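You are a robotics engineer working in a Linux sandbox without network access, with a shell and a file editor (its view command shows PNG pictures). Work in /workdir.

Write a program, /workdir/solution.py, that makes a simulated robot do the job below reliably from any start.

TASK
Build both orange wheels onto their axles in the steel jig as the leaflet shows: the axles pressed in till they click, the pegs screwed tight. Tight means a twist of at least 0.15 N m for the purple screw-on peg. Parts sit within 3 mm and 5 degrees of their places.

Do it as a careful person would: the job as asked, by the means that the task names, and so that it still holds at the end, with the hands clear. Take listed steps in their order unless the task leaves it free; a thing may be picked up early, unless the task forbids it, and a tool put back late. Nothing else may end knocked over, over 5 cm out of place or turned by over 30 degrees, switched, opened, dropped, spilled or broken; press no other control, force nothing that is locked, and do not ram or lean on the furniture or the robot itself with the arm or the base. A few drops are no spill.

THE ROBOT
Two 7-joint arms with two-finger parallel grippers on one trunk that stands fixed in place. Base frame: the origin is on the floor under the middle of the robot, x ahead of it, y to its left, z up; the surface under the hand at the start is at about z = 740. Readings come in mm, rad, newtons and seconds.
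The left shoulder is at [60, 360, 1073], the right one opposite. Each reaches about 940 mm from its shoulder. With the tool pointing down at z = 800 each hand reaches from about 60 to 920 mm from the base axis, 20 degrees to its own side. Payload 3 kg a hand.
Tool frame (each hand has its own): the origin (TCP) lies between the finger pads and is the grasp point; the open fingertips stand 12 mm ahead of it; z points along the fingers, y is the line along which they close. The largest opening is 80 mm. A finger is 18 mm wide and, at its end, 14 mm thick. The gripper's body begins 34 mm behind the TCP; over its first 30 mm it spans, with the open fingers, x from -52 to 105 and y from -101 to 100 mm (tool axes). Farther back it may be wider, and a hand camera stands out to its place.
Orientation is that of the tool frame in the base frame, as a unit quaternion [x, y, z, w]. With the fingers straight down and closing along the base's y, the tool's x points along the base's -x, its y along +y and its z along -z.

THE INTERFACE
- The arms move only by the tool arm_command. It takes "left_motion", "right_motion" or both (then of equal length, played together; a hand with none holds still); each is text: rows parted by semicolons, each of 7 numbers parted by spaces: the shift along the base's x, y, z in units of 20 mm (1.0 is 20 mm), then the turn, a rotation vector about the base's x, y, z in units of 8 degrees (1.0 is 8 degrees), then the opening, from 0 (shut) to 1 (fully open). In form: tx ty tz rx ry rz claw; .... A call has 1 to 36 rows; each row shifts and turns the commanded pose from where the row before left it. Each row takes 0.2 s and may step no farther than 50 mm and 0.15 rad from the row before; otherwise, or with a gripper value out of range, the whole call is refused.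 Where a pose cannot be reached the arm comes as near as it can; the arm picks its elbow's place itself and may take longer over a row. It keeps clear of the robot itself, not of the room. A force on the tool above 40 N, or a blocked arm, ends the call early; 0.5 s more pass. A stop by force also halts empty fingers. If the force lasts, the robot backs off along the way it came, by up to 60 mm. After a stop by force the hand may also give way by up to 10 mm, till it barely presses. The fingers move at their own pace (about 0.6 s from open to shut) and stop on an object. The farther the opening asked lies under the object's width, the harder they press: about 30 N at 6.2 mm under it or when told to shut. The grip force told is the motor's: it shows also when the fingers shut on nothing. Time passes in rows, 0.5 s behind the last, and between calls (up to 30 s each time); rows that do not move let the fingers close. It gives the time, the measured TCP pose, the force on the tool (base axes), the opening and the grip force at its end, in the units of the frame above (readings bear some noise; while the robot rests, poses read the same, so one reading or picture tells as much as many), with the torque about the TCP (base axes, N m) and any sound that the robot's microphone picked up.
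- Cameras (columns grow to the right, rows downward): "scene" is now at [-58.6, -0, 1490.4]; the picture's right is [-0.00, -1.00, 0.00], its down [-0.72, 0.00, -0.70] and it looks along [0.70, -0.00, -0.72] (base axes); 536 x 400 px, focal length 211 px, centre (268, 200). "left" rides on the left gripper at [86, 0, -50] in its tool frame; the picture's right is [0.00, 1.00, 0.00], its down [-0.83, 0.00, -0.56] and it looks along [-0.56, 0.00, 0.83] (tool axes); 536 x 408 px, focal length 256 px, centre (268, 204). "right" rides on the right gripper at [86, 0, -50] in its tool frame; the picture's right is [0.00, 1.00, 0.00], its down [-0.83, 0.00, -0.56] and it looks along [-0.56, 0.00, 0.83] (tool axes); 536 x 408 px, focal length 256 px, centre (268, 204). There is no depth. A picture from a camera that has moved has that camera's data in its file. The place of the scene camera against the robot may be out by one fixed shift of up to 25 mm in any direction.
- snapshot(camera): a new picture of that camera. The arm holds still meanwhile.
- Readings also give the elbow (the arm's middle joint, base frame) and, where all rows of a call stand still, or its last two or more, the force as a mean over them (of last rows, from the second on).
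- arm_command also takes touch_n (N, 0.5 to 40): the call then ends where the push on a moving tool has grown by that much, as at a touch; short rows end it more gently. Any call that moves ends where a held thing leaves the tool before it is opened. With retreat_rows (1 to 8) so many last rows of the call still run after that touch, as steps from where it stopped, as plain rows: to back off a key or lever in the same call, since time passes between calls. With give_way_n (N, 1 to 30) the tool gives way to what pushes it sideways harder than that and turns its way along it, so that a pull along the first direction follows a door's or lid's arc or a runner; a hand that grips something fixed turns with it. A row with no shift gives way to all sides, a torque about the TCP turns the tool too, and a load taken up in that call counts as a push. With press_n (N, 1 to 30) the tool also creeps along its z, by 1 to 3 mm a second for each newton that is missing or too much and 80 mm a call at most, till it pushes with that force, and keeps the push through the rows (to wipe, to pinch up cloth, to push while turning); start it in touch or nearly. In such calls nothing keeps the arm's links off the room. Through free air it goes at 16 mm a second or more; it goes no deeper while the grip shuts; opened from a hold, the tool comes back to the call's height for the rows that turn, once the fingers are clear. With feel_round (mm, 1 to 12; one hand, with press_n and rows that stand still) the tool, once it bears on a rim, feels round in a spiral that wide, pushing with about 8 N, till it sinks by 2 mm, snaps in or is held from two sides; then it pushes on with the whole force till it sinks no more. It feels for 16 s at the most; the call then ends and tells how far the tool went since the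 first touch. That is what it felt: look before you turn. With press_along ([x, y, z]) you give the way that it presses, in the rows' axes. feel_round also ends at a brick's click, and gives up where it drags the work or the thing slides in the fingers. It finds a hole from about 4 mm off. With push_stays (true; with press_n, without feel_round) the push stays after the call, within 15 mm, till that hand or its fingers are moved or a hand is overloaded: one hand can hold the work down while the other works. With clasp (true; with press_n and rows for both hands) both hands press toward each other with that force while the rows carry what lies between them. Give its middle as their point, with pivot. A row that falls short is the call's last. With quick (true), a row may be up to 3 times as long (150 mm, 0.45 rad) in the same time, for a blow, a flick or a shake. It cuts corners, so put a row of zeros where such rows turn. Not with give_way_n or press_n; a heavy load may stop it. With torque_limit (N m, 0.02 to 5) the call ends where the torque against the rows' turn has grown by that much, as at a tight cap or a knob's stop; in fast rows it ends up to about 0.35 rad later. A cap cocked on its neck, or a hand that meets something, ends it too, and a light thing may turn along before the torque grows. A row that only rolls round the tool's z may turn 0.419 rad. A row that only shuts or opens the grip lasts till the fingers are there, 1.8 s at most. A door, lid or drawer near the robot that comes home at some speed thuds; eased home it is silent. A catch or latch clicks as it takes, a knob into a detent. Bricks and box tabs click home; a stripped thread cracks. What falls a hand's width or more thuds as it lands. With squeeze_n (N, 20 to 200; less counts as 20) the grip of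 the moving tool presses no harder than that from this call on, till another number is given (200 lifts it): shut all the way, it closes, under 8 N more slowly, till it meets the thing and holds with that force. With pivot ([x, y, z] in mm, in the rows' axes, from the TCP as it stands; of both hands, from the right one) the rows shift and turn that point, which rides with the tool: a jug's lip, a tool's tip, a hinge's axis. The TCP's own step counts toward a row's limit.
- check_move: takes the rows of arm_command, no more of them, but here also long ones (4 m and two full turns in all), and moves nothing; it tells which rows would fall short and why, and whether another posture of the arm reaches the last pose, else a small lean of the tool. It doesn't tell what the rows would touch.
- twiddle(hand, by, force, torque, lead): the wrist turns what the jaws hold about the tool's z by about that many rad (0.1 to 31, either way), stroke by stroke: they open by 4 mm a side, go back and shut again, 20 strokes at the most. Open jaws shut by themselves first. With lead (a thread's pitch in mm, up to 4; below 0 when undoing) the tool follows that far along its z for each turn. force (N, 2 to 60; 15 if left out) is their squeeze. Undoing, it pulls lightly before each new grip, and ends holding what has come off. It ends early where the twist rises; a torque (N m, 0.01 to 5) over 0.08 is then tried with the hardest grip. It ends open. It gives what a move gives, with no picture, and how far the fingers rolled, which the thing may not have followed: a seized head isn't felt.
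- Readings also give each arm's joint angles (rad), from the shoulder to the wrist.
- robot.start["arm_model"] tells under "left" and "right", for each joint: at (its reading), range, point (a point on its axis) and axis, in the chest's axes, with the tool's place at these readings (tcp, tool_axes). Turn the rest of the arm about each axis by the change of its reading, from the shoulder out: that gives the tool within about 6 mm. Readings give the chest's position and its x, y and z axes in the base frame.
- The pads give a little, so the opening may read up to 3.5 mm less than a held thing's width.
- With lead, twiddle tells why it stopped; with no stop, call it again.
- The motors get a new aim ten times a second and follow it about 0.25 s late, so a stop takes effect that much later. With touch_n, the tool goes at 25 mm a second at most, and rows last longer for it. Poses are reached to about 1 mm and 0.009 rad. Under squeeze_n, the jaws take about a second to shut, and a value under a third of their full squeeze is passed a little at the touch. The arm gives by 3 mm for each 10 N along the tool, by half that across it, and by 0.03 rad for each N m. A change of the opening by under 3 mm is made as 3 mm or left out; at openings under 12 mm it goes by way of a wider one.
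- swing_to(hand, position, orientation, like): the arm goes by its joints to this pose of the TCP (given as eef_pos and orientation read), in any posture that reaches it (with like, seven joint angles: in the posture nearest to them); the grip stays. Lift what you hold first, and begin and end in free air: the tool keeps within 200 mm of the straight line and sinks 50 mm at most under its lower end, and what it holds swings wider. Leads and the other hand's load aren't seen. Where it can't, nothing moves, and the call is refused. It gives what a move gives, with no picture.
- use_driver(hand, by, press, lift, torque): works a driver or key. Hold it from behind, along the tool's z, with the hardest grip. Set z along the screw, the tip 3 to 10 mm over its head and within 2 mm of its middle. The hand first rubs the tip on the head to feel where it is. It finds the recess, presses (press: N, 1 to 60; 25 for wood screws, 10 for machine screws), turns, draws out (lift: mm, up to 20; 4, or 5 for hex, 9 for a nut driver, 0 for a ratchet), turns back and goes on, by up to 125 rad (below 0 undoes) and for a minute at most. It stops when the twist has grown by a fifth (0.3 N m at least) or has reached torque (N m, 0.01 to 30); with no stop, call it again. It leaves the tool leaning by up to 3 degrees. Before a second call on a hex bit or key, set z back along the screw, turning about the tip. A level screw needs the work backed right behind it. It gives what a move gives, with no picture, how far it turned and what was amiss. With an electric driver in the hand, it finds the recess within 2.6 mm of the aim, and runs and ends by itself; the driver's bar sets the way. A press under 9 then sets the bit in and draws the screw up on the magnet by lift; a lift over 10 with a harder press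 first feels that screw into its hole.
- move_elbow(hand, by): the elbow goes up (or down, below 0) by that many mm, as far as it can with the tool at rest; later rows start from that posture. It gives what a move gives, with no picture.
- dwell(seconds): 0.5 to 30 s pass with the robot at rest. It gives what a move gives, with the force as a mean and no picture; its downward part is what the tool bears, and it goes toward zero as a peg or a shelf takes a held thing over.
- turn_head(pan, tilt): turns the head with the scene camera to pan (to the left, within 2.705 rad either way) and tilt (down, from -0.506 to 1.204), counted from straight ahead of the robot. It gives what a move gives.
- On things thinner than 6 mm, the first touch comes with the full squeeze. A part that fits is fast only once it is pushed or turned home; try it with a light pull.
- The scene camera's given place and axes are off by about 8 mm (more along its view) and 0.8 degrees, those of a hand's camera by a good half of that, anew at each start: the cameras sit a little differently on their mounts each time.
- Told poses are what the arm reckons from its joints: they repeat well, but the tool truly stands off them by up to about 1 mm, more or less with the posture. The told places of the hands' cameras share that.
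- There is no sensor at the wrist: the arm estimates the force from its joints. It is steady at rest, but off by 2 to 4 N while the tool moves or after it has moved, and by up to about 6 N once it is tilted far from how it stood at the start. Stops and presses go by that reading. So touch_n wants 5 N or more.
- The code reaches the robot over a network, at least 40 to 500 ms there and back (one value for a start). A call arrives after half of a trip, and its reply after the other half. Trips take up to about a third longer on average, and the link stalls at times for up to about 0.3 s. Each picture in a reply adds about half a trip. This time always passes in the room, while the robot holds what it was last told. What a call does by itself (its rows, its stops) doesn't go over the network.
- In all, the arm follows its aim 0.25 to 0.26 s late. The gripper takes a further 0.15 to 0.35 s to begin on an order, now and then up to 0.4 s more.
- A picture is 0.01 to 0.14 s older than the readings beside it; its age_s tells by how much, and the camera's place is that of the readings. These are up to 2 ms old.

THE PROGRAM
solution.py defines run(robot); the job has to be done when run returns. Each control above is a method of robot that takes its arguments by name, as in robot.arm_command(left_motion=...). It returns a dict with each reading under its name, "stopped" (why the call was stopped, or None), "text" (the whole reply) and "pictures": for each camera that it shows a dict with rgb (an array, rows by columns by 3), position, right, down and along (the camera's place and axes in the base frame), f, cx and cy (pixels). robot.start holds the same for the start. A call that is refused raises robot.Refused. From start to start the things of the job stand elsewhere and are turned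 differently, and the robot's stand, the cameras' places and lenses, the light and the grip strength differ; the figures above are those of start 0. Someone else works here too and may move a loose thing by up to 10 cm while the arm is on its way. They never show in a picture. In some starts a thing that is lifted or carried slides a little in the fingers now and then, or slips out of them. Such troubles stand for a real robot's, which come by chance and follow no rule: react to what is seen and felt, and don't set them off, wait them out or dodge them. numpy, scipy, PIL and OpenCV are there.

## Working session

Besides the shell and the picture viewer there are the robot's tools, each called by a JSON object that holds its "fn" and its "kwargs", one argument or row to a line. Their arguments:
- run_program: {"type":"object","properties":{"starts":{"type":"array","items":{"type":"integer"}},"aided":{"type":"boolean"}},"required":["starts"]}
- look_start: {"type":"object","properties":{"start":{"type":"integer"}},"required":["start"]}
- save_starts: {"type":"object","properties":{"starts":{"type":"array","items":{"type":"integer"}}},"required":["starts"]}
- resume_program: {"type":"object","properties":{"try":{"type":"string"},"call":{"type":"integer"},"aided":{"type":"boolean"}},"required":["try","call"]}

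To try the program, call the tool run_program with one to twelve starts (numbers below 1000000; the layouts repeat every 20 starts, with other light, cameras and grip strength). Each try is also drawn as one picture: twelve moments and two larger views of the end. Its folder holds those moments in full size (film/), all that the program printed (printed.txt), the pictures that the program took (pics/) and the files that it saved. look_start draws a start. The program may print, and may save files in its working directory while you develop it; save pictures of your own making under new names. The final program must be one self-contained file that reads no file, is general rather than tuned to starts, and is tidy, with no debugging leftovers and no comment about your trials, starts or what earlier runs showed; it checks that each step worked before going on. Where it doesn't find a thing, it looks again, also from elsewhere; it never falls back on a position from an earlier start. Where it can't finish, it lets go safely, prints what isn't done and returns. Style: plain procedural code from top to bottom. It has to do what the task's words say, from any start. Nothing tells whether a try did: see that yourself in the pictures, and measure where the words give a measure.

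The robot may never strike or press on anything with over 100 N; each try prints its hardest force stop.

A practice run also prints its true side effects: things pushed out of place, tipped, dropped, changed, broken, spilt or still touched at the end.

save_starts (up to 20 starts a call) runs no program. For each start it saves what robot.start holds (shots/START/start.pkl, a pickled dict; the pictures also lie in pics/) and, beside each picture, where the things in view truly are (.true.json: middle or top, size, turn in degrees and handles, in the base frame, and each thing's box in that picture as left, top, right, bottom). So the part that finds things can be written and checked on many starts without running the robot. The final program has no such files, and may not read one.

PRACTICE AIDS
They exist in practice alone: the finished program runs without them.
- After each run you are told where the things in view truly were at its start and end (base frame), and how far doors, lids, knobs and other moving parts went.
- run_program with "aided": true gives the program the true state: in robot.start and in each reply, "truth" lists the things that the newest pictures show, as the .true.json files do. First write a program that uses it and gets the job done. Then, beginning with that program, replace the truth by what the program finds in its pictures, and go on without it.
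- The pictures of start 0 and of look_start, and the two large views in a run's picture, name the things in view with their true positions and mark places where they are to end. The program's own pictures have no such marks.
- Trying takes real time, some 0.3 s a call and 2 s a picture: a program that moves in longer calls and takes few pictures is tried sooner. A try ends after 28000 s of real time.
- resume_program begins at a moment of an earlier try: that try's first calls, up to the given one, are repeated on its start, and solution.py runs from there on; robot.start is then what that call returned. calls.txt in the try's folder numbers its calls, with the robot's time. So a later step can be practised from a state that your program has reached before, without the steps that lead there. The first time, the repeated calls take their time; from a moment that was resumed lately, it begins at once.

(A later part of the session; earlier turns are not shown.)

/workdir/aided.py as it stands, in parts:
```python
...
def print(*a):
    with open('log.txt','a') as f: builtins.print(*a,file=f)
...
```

View /workdir/pics/a.png

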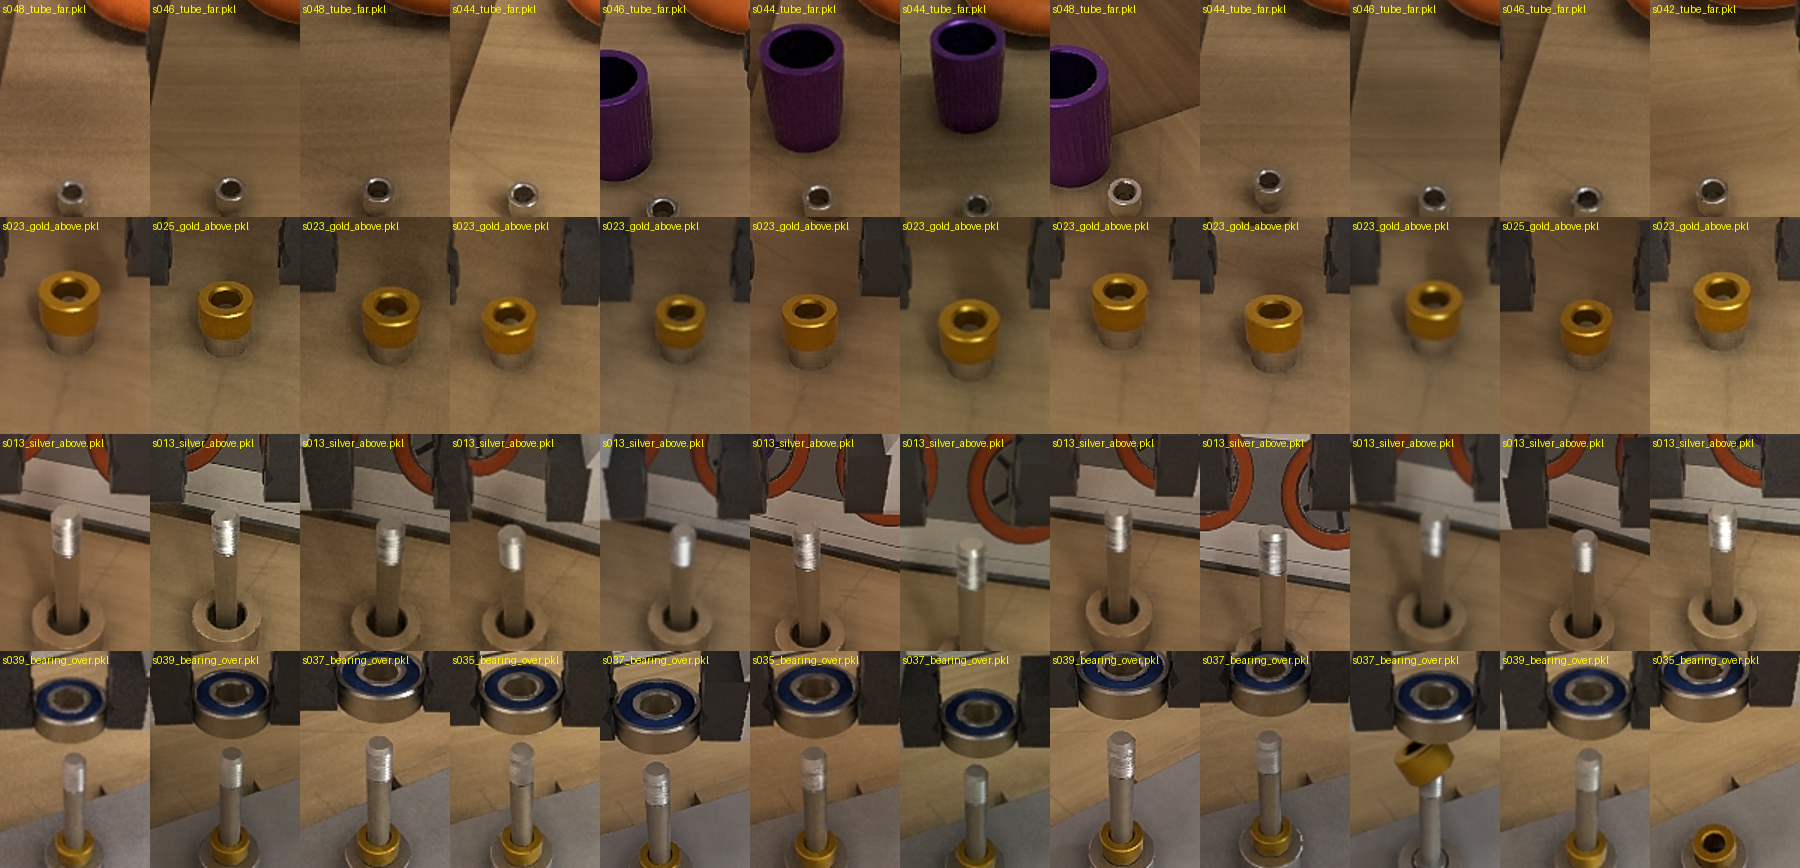

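```bash
cd /workdir && ls && cat aided.py
```

```text
aided.py
base.py
crop.py
mont.py
pics
runs
shots
solution.py
start0
tab.py
import numpy as np, pickle, time
from scipy.spatial.transform import Rotation as Rot
DOWN = Rot.from_quat([0,1,0,0]); Z=np.array([0,0,1.])
S = {}
import builtins
def print(*a):
    with open('log.txt','a') as f: builtins.print(*a,file=f)
RNG=np.random.default_rng()
SIDE={'left':1,'right':-1}
def ori(yaw=0, pitch=0):
    return Rot.from_euler('z',yaw,degrees=True)*Rot.from_euler('y',-pitch,degrees=True)*DOWN
def pos(h): return np.array(S['r'][h+'_eef_pos'],float)
def rot(h): return Rot.from_quat(S['r'][h+'_orientation'])
def init(robot):
    S['robot']=robot; S['r']=robot.start; S['n']=0; S['t']=time.time(); S['truth']=robot.start['truth']
    for h in SIDE: S[h]=dict(p=pos(h),R=rot(h),n=np.ones(6),gap=80)
def txt(rows): return '; '.join(' '.join('%.5f'%v for v in r) for r in rows)
def go(h,pts,R=None,gap=None,step=45,hold=0,**kw):
    a=S[h]; R=a['R'] if R is None else R
    if gap is not None: a['gap']=gap
    pts=np.atleast_2d(pts).astype(float); rows=[]; p=a['p']
    legs=np.diff(np.vstack([p,pts]),axis=0); long=np.argmax(np.linalg.norm(legs[:,:2],axis=1))
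    for k,d in enumerate(legs):
        w=(R*a['R'].inv()).as_rotvec()*(k==long)
        n=int(max(1,np.ceil(np.linalg.norm(d)/step),np.ceil(np.linalg.norm(w)/0.145)))
        rows+=[list(d/n/20)+list(np.degrees(w)/n/8)+[a['gap']/80]]*n
    rows+=[[0]*6+[a['gap']/80]]*hold
    r=S['r']=S['robot'].arm_command(**{h+'_motion':txt(rows)},**kw)
    a['p']=pts[-1].copy(); a['R']=R
    e=np.r_[pos(h)-a['p'],(rot(h)*R.inv()).as_rotvec()]
    ex=[(k,v) for k,v in r.items() if k not in S['robot'].start and 'joints allow' not in k and 'mean' not in k and k!='truth' and 'stopped' not in k]
    print(h[0],kw or '',np.round(a['p'],1),'e',np.round(e[:3],1),np.round(e[3:]*1000),'F',r[h+'_wrist_force'],'g',r[h+'_finger_gap'],r[h+'_grasp_force'],'t',r['time_s'],'%.0f'%(time.time()-S['t']),(r['stopped'] or '')[:110],ex or '')
    if r['stopped'] or 'press_n' in kw:
        a['p'][2]=pos(h)[2]; a['n'][2]=0
        if not kw: a['p']=pos(h); a['R']=rot(h); a['n'][:]=0
    elif not kw and np.abs(legs).sum()>10:
        if np.abs(e[:3][a['n'][:3]>0]).max(initial=0)>3: a['n'][:]=0
        a['n']=np.minimum(a['n']+1,10); c=e/a['n']
        a['p']+=c[:3]; a['R']=Rot.from_rotvec(c[3:])*a['R']
    return r
def jaws(h,gap): return go(h,S[h]['p'],gap=gap)
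def snap(h,tag=''):
    r=S['robot'].snapshot(camera=h); S['n']+=1; S['truth']=r['truth']
    pickle.dump(dict(pic=r['pictures'][h],hand=h,tag=tag,read={k:v for k,v in S['r'].items() if k!='pictures'},truth=r['truth']),open('s%03d_%s.pkl'%(S['n'],tag),'wb'))
def near(name,p):
    c=[t for t in S['truth'] if name in t['name']]
    if not c: return None
    t=min(c,key=lambda t:np.linalg.norm(np.array(t['centre'])-p))
    return t['centre'],t['foot_top_z'],t['tilt'],t['yaw']
def stretch(h,p,R):
    sh=np.array([60,360*SIDE[h],1073.]); z=R.apply([0,0,1]); w=p-207*z-sh
    side=w-z*(w@z)
    return np.linalg.norm(w-88*side/np.linalg.norm(side))
def radial(h,p): return np.degrees(np.arctan2(p[1]-360*SIDE[h],p[0]-60))
def shape(gap):
    P=[(x,s*(gap/2+y),z) for s in(1,-1) for x in(-10,0,10) for y,z in((0,12),(15,12),(16,-6),(23,-15),(31,-25))]
    P+=[(x,y,-34) for x in(-35,0,35) for y in range(-100,101,20)]+[(x,y,-34) for x in(-52,55,80,105) for y in(-30,0,30)]
    P+=[(86*t,0,-50*t) for t in(.2,.35,.5,.65,.8)]
    return np.array(P,float)
def clear(p,R,gap,obs):
    P=R.apply(shape(gap))+p
    return min(np.hypot(np.maximum(np.linalg.norm(P[:,:2]-c[:2],axis=1)-r,0),np.maximum(P[:,2]-c[2],0)).min() for c,r in obs)
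#        dia  h   grip depth of fingertip under the top
K={'silver short':(8,61,26),'black':(8,73,30),'gold':(16,9,8.5),'red':(16,15,13),'bearing':(22,7,6.5),'tube':(12,10,9),'scooter':(30,24,4.2),'peg':(35,46,22)}
def run(robot):
    init(robot)
    T=[]
    def note():
        for t in S['truth']:
            if 'foot_top_z' in t and not any(u['name']==t['name'] and np.linalg.norm(np.subtract(u['centre'],t['centre']))<5 for u in T): T.append(t)
    note()
    for h in SIDE: go(h,(540,230*SIDE[h],1090),ori()); snap(h,'high'); note()
    snap('scene','scene'); note()
    W=sorted([t['centre'] for t in T if 'scooter' in t['name']],key=lambda c:-c[1])
    J=np.mean(W,axis=0)-[130,0,0]; J[2]=0
    for h in SIDE:
        s=SIDE[h]
        for k,(d,yaw,pitch,z,gap) in enumerate([((-20,260),0,0,940,80),((30,250),-50,0,885,80),((40,290),40,0,885,30),((40,60),-10,0,900,80)]):
            go(h,J+[d[0],s*d[1],z],ori(s*yaw,pitch),gap,hold=1); snap(h,'survey%d'%k); note()
        go(h,J+[-40,s*320,920],ori())
    seats={'left':J+[0,70,775],'right':J+[0,-70,775]}; tips={'left':836,'right':848}
    level={'left':783,'right':783}
    jobs=[('silver short','right','left'),('black','left','right'),('gold','right','left'),('red','left','right')]
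    for n in('bearing','tube','scooter','bearing'): jobs+=[(n,'left','left'),(n,'right','right')]
    jobs+=[('gold','left','left'),('red','right','right'),('peg','left','left'),('peg','right','right')]
    for name,h,st in jobs:
        dia,H,depth=K[name]; tag=name.split()[0]; print('==',name,h,st)
        t=max([t for t in T if name in t['name']],key=lambda t:t['centre'][1]*SIDE[h]); T.remove(t)
        top=np.r_[t['centre'][:2],t['foot_top_z'][1]]
        if t['tilt']>45:
            for yaw in(-80,-30,30,80):
                go(h,[np.r_[top[:2],900],top+Z*60],ori(radial(h,top)+yaw),80,hold=1); snap(h,'lying')
            go(h,[np.r_[top[:2],920],J+[-40,SIDE[h]*320,920]],ori()); continue
        obs=[(np.r_[u['centre'][:2],u['foot_top_z'][1]],u['size'][0]/2) for u in T if any(k in u['name'] for k in K)]+[(np.r_[seats[k][:2],tips[k]],5) for k in SIDE]
        gap=dia+(5 if name=='scooter' else 12)
        A=seats[st]*[1,1,0]; yp=radial(h,A)
        best=None
        for pitch in range(0,26,2):
            if stretch(h,A+Z*815,ori(yp,pitch))>695: continue
            for yaw in range(-75,76,15):
                R=ori(radial(h,top)+yaw,pitch); p=top-Z*depth-R.apply([0,0,12])
                if stretch(h,p,R)>697: continue
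                c=pitch+abs(yaw)/15+4*max(0,8-clear(p,R,gap,obs))
                if best is None or c<best[0]: best=c,R,pitch,yaw
        c,R,pitch,yaw=best; print('cost',c,'pitch',pitch,'yaw',yaw)
        off=-Z*(depth-9*np.sin(np.radians(pitch))*(name=='scooter'))-R.apply([0,0,12])   # TCP minus part top
        if depth>12: off=-Z*(depth-9)-R.apply([0,0,3])
        p=top+off; up=900
        go(h,[np.r_[p[:2],up],p+Z*70],R,max(gap,45),hold=1); snap(h,tag+'_far'); 
        n=near(name,top-Z*H/2); print('  true',n)
        if n and 3<np.linalg.norm(np.array(n[0][:2])-top[:2])<130:
            print('MOVED'); top=np.r_[n[0][:2],n[1][1]]; p=top+off; go(h,p+Z*70)
        go(h,p+Z*(depth+8),R,gap,hold=1); snap(h,tag+'_above'); print('  true',near(name,top-Z*H/2))
        go(h,p,step=5,touch_n=7)
        jaws(h,0); snap(h,tag+'_grip'); off=pos(h)-top; off-=R.apply([0,1,0])*(R.apply([0,1,0])@off)
        R2=ori(yp,pitch); off=(R2*R.inv()).apply(off)
        axle=dia==8
        mouth=782 if axle else tips[st]
        q=A+Z*(mouth+H)+off; up=max(q[2]+15,(852 if h!=st and name!='silver short' else 805)+H+off[2])
        go(h,[np.r_[p[:2],up],np.r_[q[:2],up],q+Z*14],R2,step=35,hold=1); snap(h,tag+'_over'); print('  true',near(name,A+Z*(mouth+H/2+14)),'expected',pos(h)-off-Z*H/2)
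        if S['r'][h+'_finger_gap']<3:
            print('LOST'); go(h,np.r_[(p[:2]+q[:2])/2,960],ori(),80); snap(h,tag+'_lost'); print([t for t in S['truth'] if name in t['name']]); go(h,J+[-40,SIDE[h]*320,920],ori()); continue
        inj=np.r_[RNG.normal(0,.7,2),0]; print('  inject',inj.round(1))
        go(h,q+Z*3+inj); print('  offset',(pos(h)-q)[:2].round(1))
        seat=775 if axle else level[st]-(17 if name=='scooter' else 0)
        e=A+Z*(seat+H)+off-Z*3
        if not axle and name!='peg': e[2]=max(e[2],tips[st]-29)
        r=go(h,e+inj,step=4,touch_n=11); b=pos(h)[2]-off[2]-H; print('  bottom at',round(b,1),'seat',seat,'in',round(mouth-b,1),(pos(h)-q)[:2].round(1))
        if r['stopped'] and mouth-b<(2.8 if name=='peg' else 5 if axle else 30 if name=='scooter' else 8):
            snap(h,tag+'_stuck')
            r=go(h,S[h]['p'],hold=2,press_n=10,press_along=[0,0,-1],feel_round=3); S[h]['p']=pos(h); S[h]['n'][:3]=0
            b=pos(h)[2]-off[2]-H; print('  felt',r['stopped'],r['text'].split('time_s')[0],'in',round(mouth-b,1),(pos(h)-q)[:2].round(1)); snap(h,tag+'_felt'); print('  felt true',near(name,A+Z*(b+H/2)))
            if not axle: go(h,S[h]['p']+Z*4); S[h]['p']=pos(h)
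        if axle:
            for f in(16,20,25):
                r=go(h,S[h]['p'],hold=5,press_n=f,press_along=[0,0,-1])
                if r.get('heard'): break
            go(h,S[h]['p']+Z*f*.4); S[h]['n'][2]=0; S[h]['p'][2]=pos(h)[2]
        elif name!='scooter': level[st]+=H
        jaws(h,gap)
        go(h,np.r_[q[:2],tips[st]+(70 if name=='peg' else 35)]); snap(h,tag+'_done'); print('  true',near(name,A+Z*(seat+H/2)))
        go(h,[np.r_[q[:2],920],J+[-40,SIDE[h]*320,920]],ori())
```

```bash
cd /workdir && cat mont.py crop.py tab.py; ls runs; ls runs/008_start22 | head -100; du -sh runs shots; df -h /workdir
```

```text
import sys,glob,numpy as np
from PIL import Image, ImageDraw
# mont.py out cols scale files...
out,cols,sc=sys.argv[1],int(sys.argv[2]),float(sys.argv[3])
ims=[]
for f in sys.argv[4:]:
    im=Image.open(f).convert('RGB')
    if f.endswith('left.png') or f.endswith('right.png'): im=im.rotate(180)
    im=im.resize((int(im.width*sc),int(im.height*sc)),Image.BICUBIC)
    ImageDraw.Draw(im).text((3,3),f.split('/')[-1],fill=(255,255,0))
    ims.append(im)
w=max(i.width for i in ims);h=max(i.height for i in ims)
M=Image.new('RGB',(w*cols,h*((len(ims)+cols-1)//cols)))
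for k,i in enumerate(ims): M.paste(i,(w*(k%cols),h*(k//cols)))
M.save(out)
import sys,pickle,numpy as np
from PIL import Image, ImageDraw
# crop.py out cols scale x0 y0 x1 y1 files   (box in the 180-turned picture)
out,cols,sc=sys.argv[1],int(sys.argv[2]),float(sys.argv[3]); box=[int(v) for v in sys.argv[4:8]]
ims=[]
for f in sys.argv[8:]:
    im=Image.fromarray(pickle.load(open(f,'rb'))['pic']['rgb']) if f.endswith('pkl') else Image.open(f).convert('RGB')
    if 'scene' not in f and 'film' not in f: im=im.rotate(180)
    im=im.crop(box)
    im=im.resize((int(im.width*sc),int(im.height*sc)),Image.BICUBIC)
    ImageDraw.Draw(im).text((3,3),f.split('/')[-1],fill=(255,255,0))
    ims.append(im)
w=max(i.width for i in ims);h=max(i.height for i in ims)
M=Image.new('RGB',(w*cols,h*((len(ims)+cols-1)//cols)))
for k,i in enumerate(ims): M.paste(i,(w*(k%cols),h*(k//cols)))
M.save(out)
import json,pickle
for s in range(20):
    t=json.load(open(f'shots/{s}/pics/000_scene.true.json'))['things']
    d=pickle.load(open(f'shots/{s}/start.pkl','rb'))
    print(s, d['left_eef_pos'], d['right_eef_pos'], d['chest position'], d['chest axes'][0], [round(p['f'],1) for p in d['pictures'].values()], d['left_orientation'],d['right_orientation'])
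    for x in sorted(t,key=lambda x:(x['name'],x['centre'][1])): print('   ',x['name'][:14].ljust(14),x['centre'],x['yaw'],x['foot_top_z'],x['tilt']) if s<3 else print(' ',x['name'].split()[-2][:3]+x['name'].split()[-1][:2],*[int(v) for v in x['centre']],int(x['yaw']),end=';')
    print()
002_start1
003_start0
004_start0
005_start0
006_start0
007_start1
007_start10
007_start5
008_start22
008_start23
008_start24
008_start26
008_start27
008_start28
008_start29
008_start31
008_start32
008_start33
008_start35
008_start37
calls.txt
film
film.png
log.txt
pics
printed.txt
s001_high.pkl
s002_high.pkl
s003_scene.pkl
s004_survey0.pkl
s005_survey1.pkl
s006_survey2.pkl
s007_survey3.pkl
s008_survey0.pkl
s009_survey1.pkl
s010_survey2.pkl
s011_survey3.pkl
s012_silver_far.pkl
s013_silver_above.pkl
s014_silver_grip.pkl
s015_silver_over.pkl
s016_silver_done.pkl
s017_black_far.pkl
s018_black_above.pkl
s019_black_grip.pkl
s020_black_over.pkl
s021_black_done.pkl
s022_gold_far.pkl
s023_gold_above.pkl
s024_gold_grip.pkl
s025_gold_over.pkl
s026_gold_stuck.pkl
s027_gold_felt.pkl
s028_gold_done.pkl
s029_red_far.pkl
s030_red_above.pkl
s031_red_grip.pkl
s032_red_over.pkl
s033_red_stuck.pkl
s034_red_felt.pkl
s035_red_done.pkl
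s036_bearing_far.pkl
s037_bearing_above.pkl
s038_bearing_grip.pkl
s039_bearing_over.pkl
s040_bearing_stuck.pkl
s041_bearing_felt.pkl
s042_bearing_done.pkl
s043_bearing_far.pkl
s044_bearing_above.pkl
s045_bearing_grip.pkl
s046_bearing_over.pkl
s047_bearing_done.pkl
s048_tube_far.pkl
s049_tube_above.pkl
s050_tube_grip.pkl
s051_tube_over.pkl
s052_tube_done.pkl
s053_tube_far.pkl
s054_tube_above.pkl
s055_tube_grip.pkl
s056_tube_over.pkl
s057_tube_done.pkl
s058_scooter_far.pkl
s059_scooter_above.pkl
s060_scooter_grip.pkl
s061_scooter_over.pkl
s062_scooter_done.pkl
s063_scooter_far.pkl
s064_scooter_above.pkl
s065_scooter_grip.pkl
s066_scooter_over.pkl
s067_scooter_done.pkl
s068_bearing_far.pkl
s069_bearing_above.pkl
s070_bearing_grip.pkl
s071_bearing_over.pkl
s072_bearing_stuck.pkl
s073_bearing_felt.pkl
s074_bearing_done.pkl
s075_bearing_far.pkl
s076_bearing_above.pkl
s077_bearing_grip.pkl
s078_bearing_over.pkl
s079_bearing_done.pkl
s080_gold_far.pkl
s081_gold_above.pkl
s082_gold_grip.pkl
s083_gold_over.pkl
s084_gold_done.pkl
s085_red_far.pkl
s086_red_above.pkl
s087_red_grip.pkl
s088_red_over.pkl
s089_red_done.pkl
s090_peg_far.pkl
s091_peg_above.pkl
s092_peg_grip.pkl
s093_peg_over.pkl
s094_peg_done.pkl
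1.5G	runs
56M	shots
Filesystem      Size  Used Avail Use% Mounted on
/dev/vda        252G  2.9G   79G   4% /
```

```bash
cd /workdir && python crop.py /tmp/a.png 3 1.2 0 0 536 408 runs/008_start22/s00[1-9]*.pkl && python - <<'E'
import pickle
d=pickle.load(open('runs/008_start22/s004_survey0.pkl','rb'))
print({k:v for k,v in d['pic'].items() if k!='rgb'})
for t in d['truth']: print(t)
print({k:v for k,v in d['read'].items() if k not in('truth','text')})
E
```

```text
{'position': array([509.9, 295.3, 991.8]), 'right': array([2.e-03, 1.e+00, 7.e-04]), 'down': array([ 0.8269, -0.002 ,  0.5623]), 'along': array([ 5.623e-01, -6.000e-04, -8.269e-01]), 'f': 255.8, 'cx': 268.0, 'cy': 204.0, 'age_s': 0.026}
{'name': 'short gold spacer', 'centre': [646.0, 231.0, 764.0], 'size': [16.0, 15.0, 9.0], 'yaw': -90.0, 'tilt': 0, 'foot_top_z': [760.0, 769.0]}
{'name': 'blue wheel bearing', 'centre': [571.0, 231.0, 763.0], 'size': [22.0, 21.0, 7.0], 'yaw': -90.0, 'tilt': 0, 'foot_top_z': [760.0, 767.0]}
{'name': 'short gold spacer', 'centre': [646.0, -159.0, 764.0], 'size': [16.0, 15.0, 9.0], 'yaw': -90.0, 'tilt': 0, 'foot_top_z': [760.0, 769.0]}
{'name': 'blue wheel bearing', 'centre': [571.0, 301.0, 763.0], 'size': [22.0, 21.0, 7.0], 'yaw': -90.0, 'tilt': 0, 'foot_top_z': [760.0, 767.0]}
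{'name': 'silver core tube', 'centre': [571.0, 371.0, 765.0], 'size': [12.0, 12.0, 10.0], 'yaw': -90.0, 'tilt': 0, 'foot_top_z': [760.0, 770.0]}
{'name': 'orange scooter wheel', 'centre': [746.0, 316.0, 774.0], 'size': [110.0, 110.0, 24.0], 'yaw': -90.0, 'tilt': 0, 'foot_top_z': [762.0, 786.0]}
{'name': 'long red spacer', 'centre': [646.0, 301.0, 767.0], 'size': [16.0, 15.0, 15.0], 'yaw': -90.0, 'tilt': 0, 'foot_top_z': [760.0, 775.0]}
{'name': 'blue wheel bearing', 'centre': [571.0, -159.0, 763.0], 'size': [22.0, 21.0, 7.0], 'yaw': -90.0, 'tilt': 0, 'foot_top_z': [760.0, 767.0]}
{'name': 'long red spacer', 'centre': [646.0, -229.0, 767.0], 'size': [16.0, 15.0, 15.0], 'yaw': -90.0, 'tilt': 0, 'foot_top_z': [760.0, 775.0]}
{'name': 'blue wheel bearing', 'centre': [571.0, -229.0, 763.0], 'size': [22.0, 21.0, 7.0], 'yaw': -90.0, 'tilt': 0, 'foot_top_z': [760.0, 767.0]}
{'name': 'silver core tube', 'centre': [571.0, -299.0, 765.0], 'size': [12.0, 12.0, 10.0], 'yaw': -90.0, 'tilt': 0, 'foot_top_z': [760.0, 770.0]}
{'name': 'orange scooter wheel', 'centre': [746.0, -244.0, 774.0], 'size': [110.0, 110.0, 24.0], 'yaw': -90.0, 'tilt': 0, 'foot_top_z': [762.0, 786.0]}
{'name': 'silver short axle', 'centre': [751.0, -124.0, 782.0], 'size': [13.0, 13.0, 61.0], 'yaw': -90.0, 'tilt': 0, 'foot_top_z': [752.0, 813.0]}
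{'name': 'purple screw-on peg', 'centre': [525.0, 340.0, 775.0], 'size': [35.0, 33.0, 46.0], 'yaw': -80.0, 'tilt': 0, 'foot_top_z': [752.0, 798.0]}
{'name': 'black long axle', 'centre': [751.0, 196.0, 788.0], 'size': [13.0, 13.0, 73.0], 'yaw': -90.0, 'tilt': 0, 'foot_top_z': [752.0, 825.0]}
{'name': 'purple screw-on peg', 'centre': [646.0, -299.0, 775.0], 'size': [35.0, 33.0, 46.0], 'yaw': -90.0, 'tilt': 0, 'foot_top_z': [752.0, 798.0]}
{'stopped': None, 'time_s': 6.5, 'left_eef_pos': [595.6, 296.1, 939.9], 'left_orientation': [0.001, 1.0, 0.0, -0.001], 'left_wrist_force': [0.5, 1.2, -0.5], 'left_ft_torque': [-0.19, 0.09, 0.02], 'left_finger_gap': 80.0, 'left_grasp_force': 0.2, 'left_joint angles': [0.103, 0.154, 0.016, 2.239, -0.002, 0.749, 0.119], 'left_elbow': [189.0, 345.0, 1373.1], 'right_eef_pos': [539.9, -229.8, 1089.9], 'right_orientation': [0.0, 1.0, 0.0, 0.0], 'right_wrist_force': [-0.8, -0.6, -1.1], 'right_ft_torque': [0.33, 0.01, -0.3], 'right_finger_gap': 80.0, 'right_grasp_force': 0.1, 'right_joint angles': [0.148, -0.164, 0.112, 2.206, 0.021, 1.1, 0.25], 'right_elbow': [87.1, -347.0, 1397.8], "left joints allow a turn about the tool's z of": [3.84, -1.92], 'chest position': [-0.1, -0.2, 1073.1], 'chest axes': [[1.0, 0.0, 0.0], [0.0, 1.0, 0.0], [0.0, 0.0, 1.0]], 'head pan, tilt': [0.161, 0.588]}
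```

View /tmp/a.png

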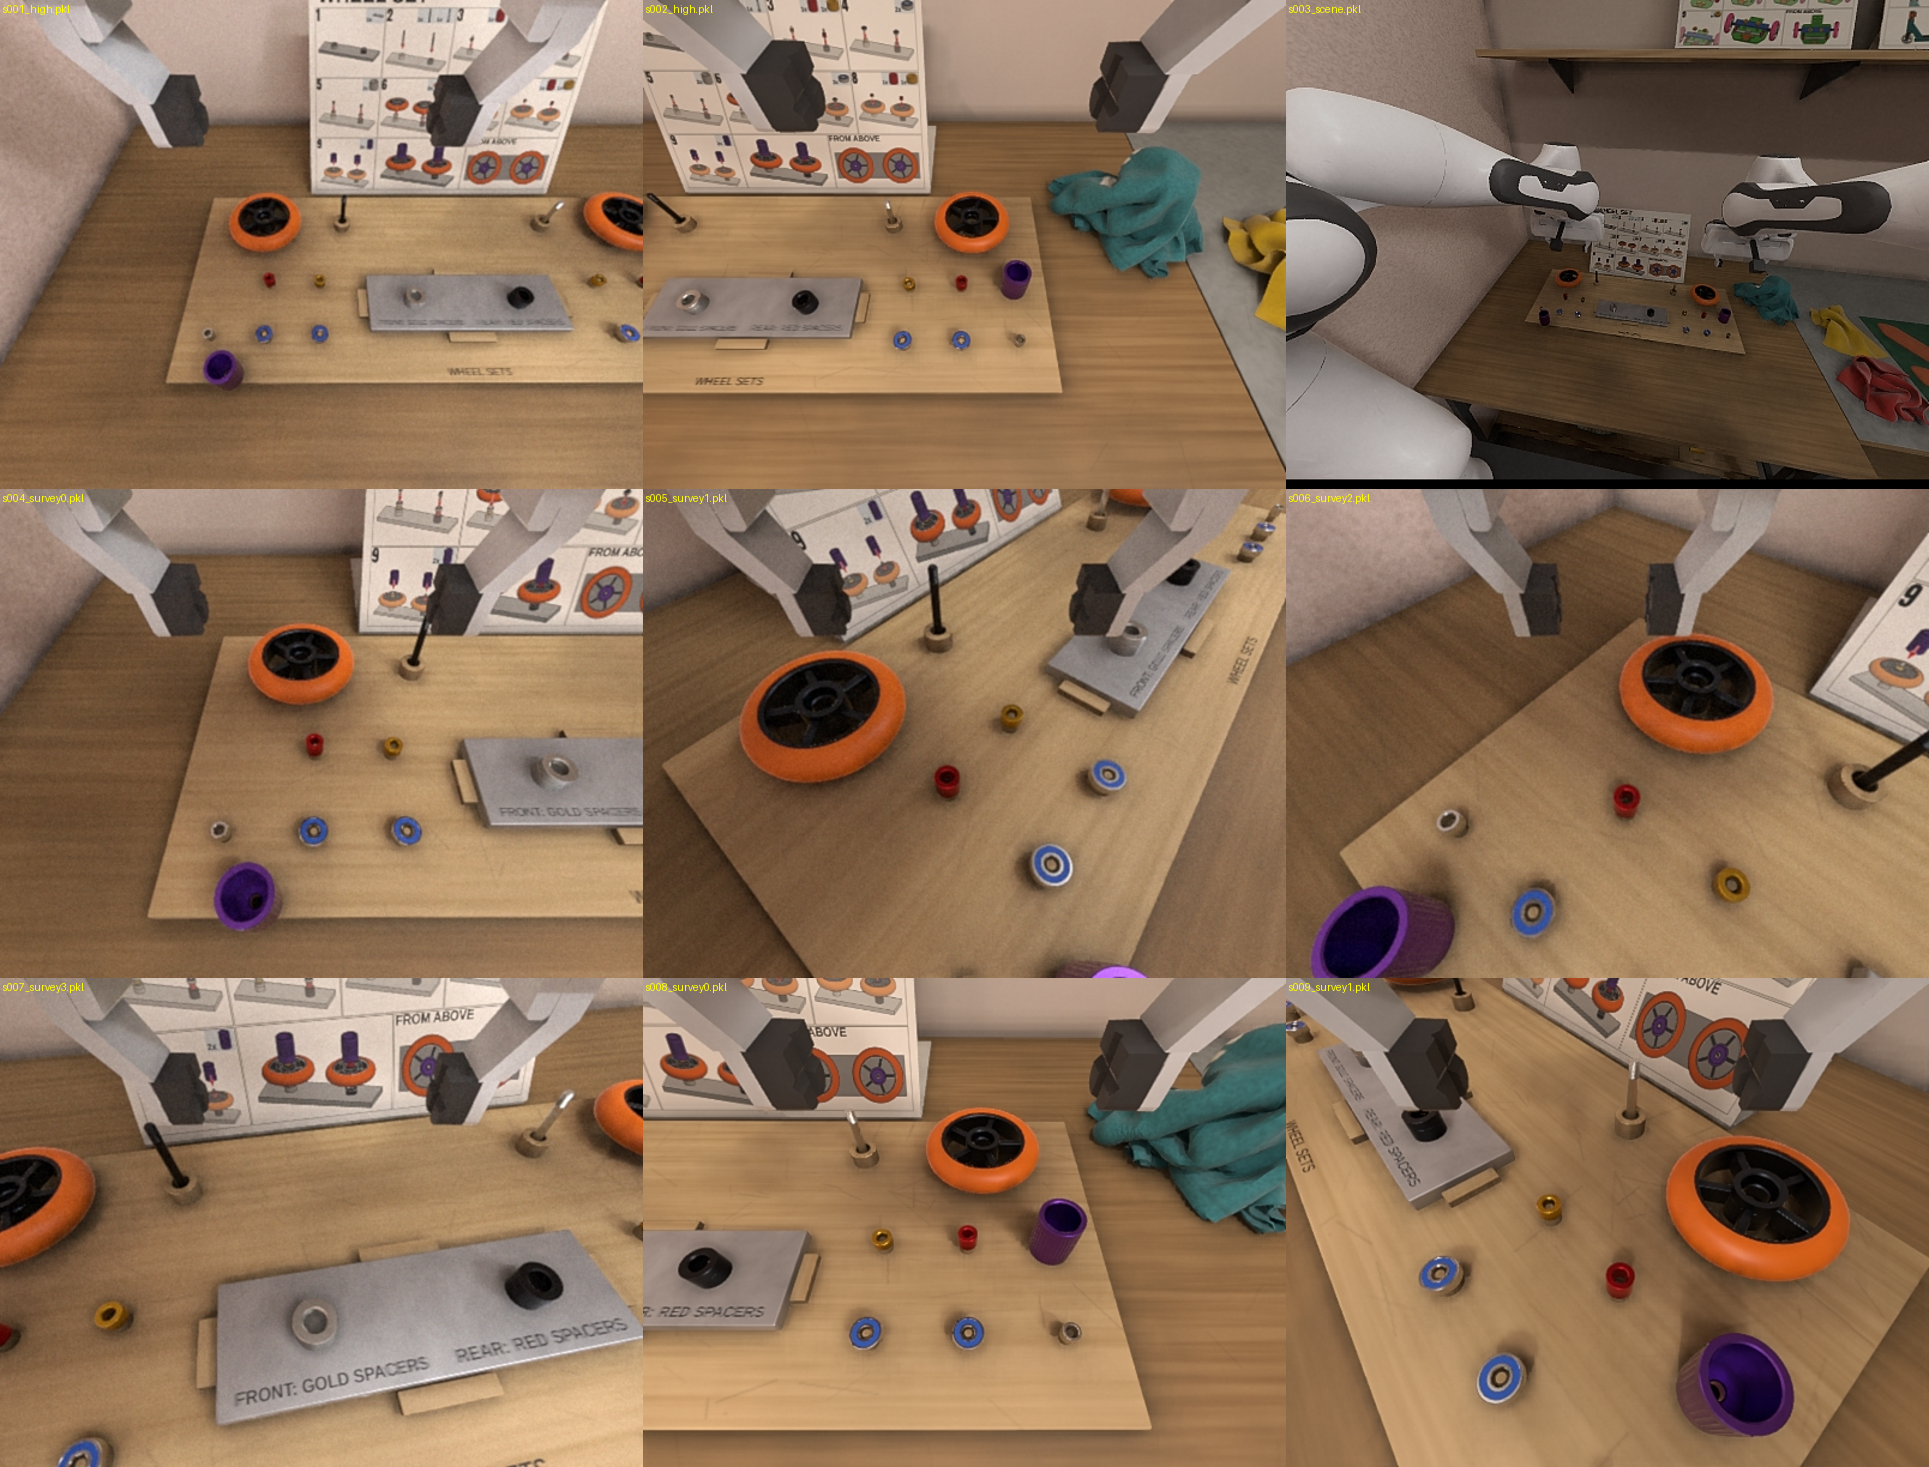

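```bash
cd /workdir && d=runs/008_start22; python crop.py /tmp/a.png 10 1.3 193 0 343 260 $d/s01[2-9]*.pkl $d/s02[0-5]*.pkl $d/s028* $d/s029* $d/s03[0-2]* $d/s035* $d/s04[3-9]* $d/s05[0-2]* $d/s05[89]* $d/s06[0-2]* $d/s07[5-9]* $d/s08[0-4]* $d/s09*
```

```text
(no output)
```

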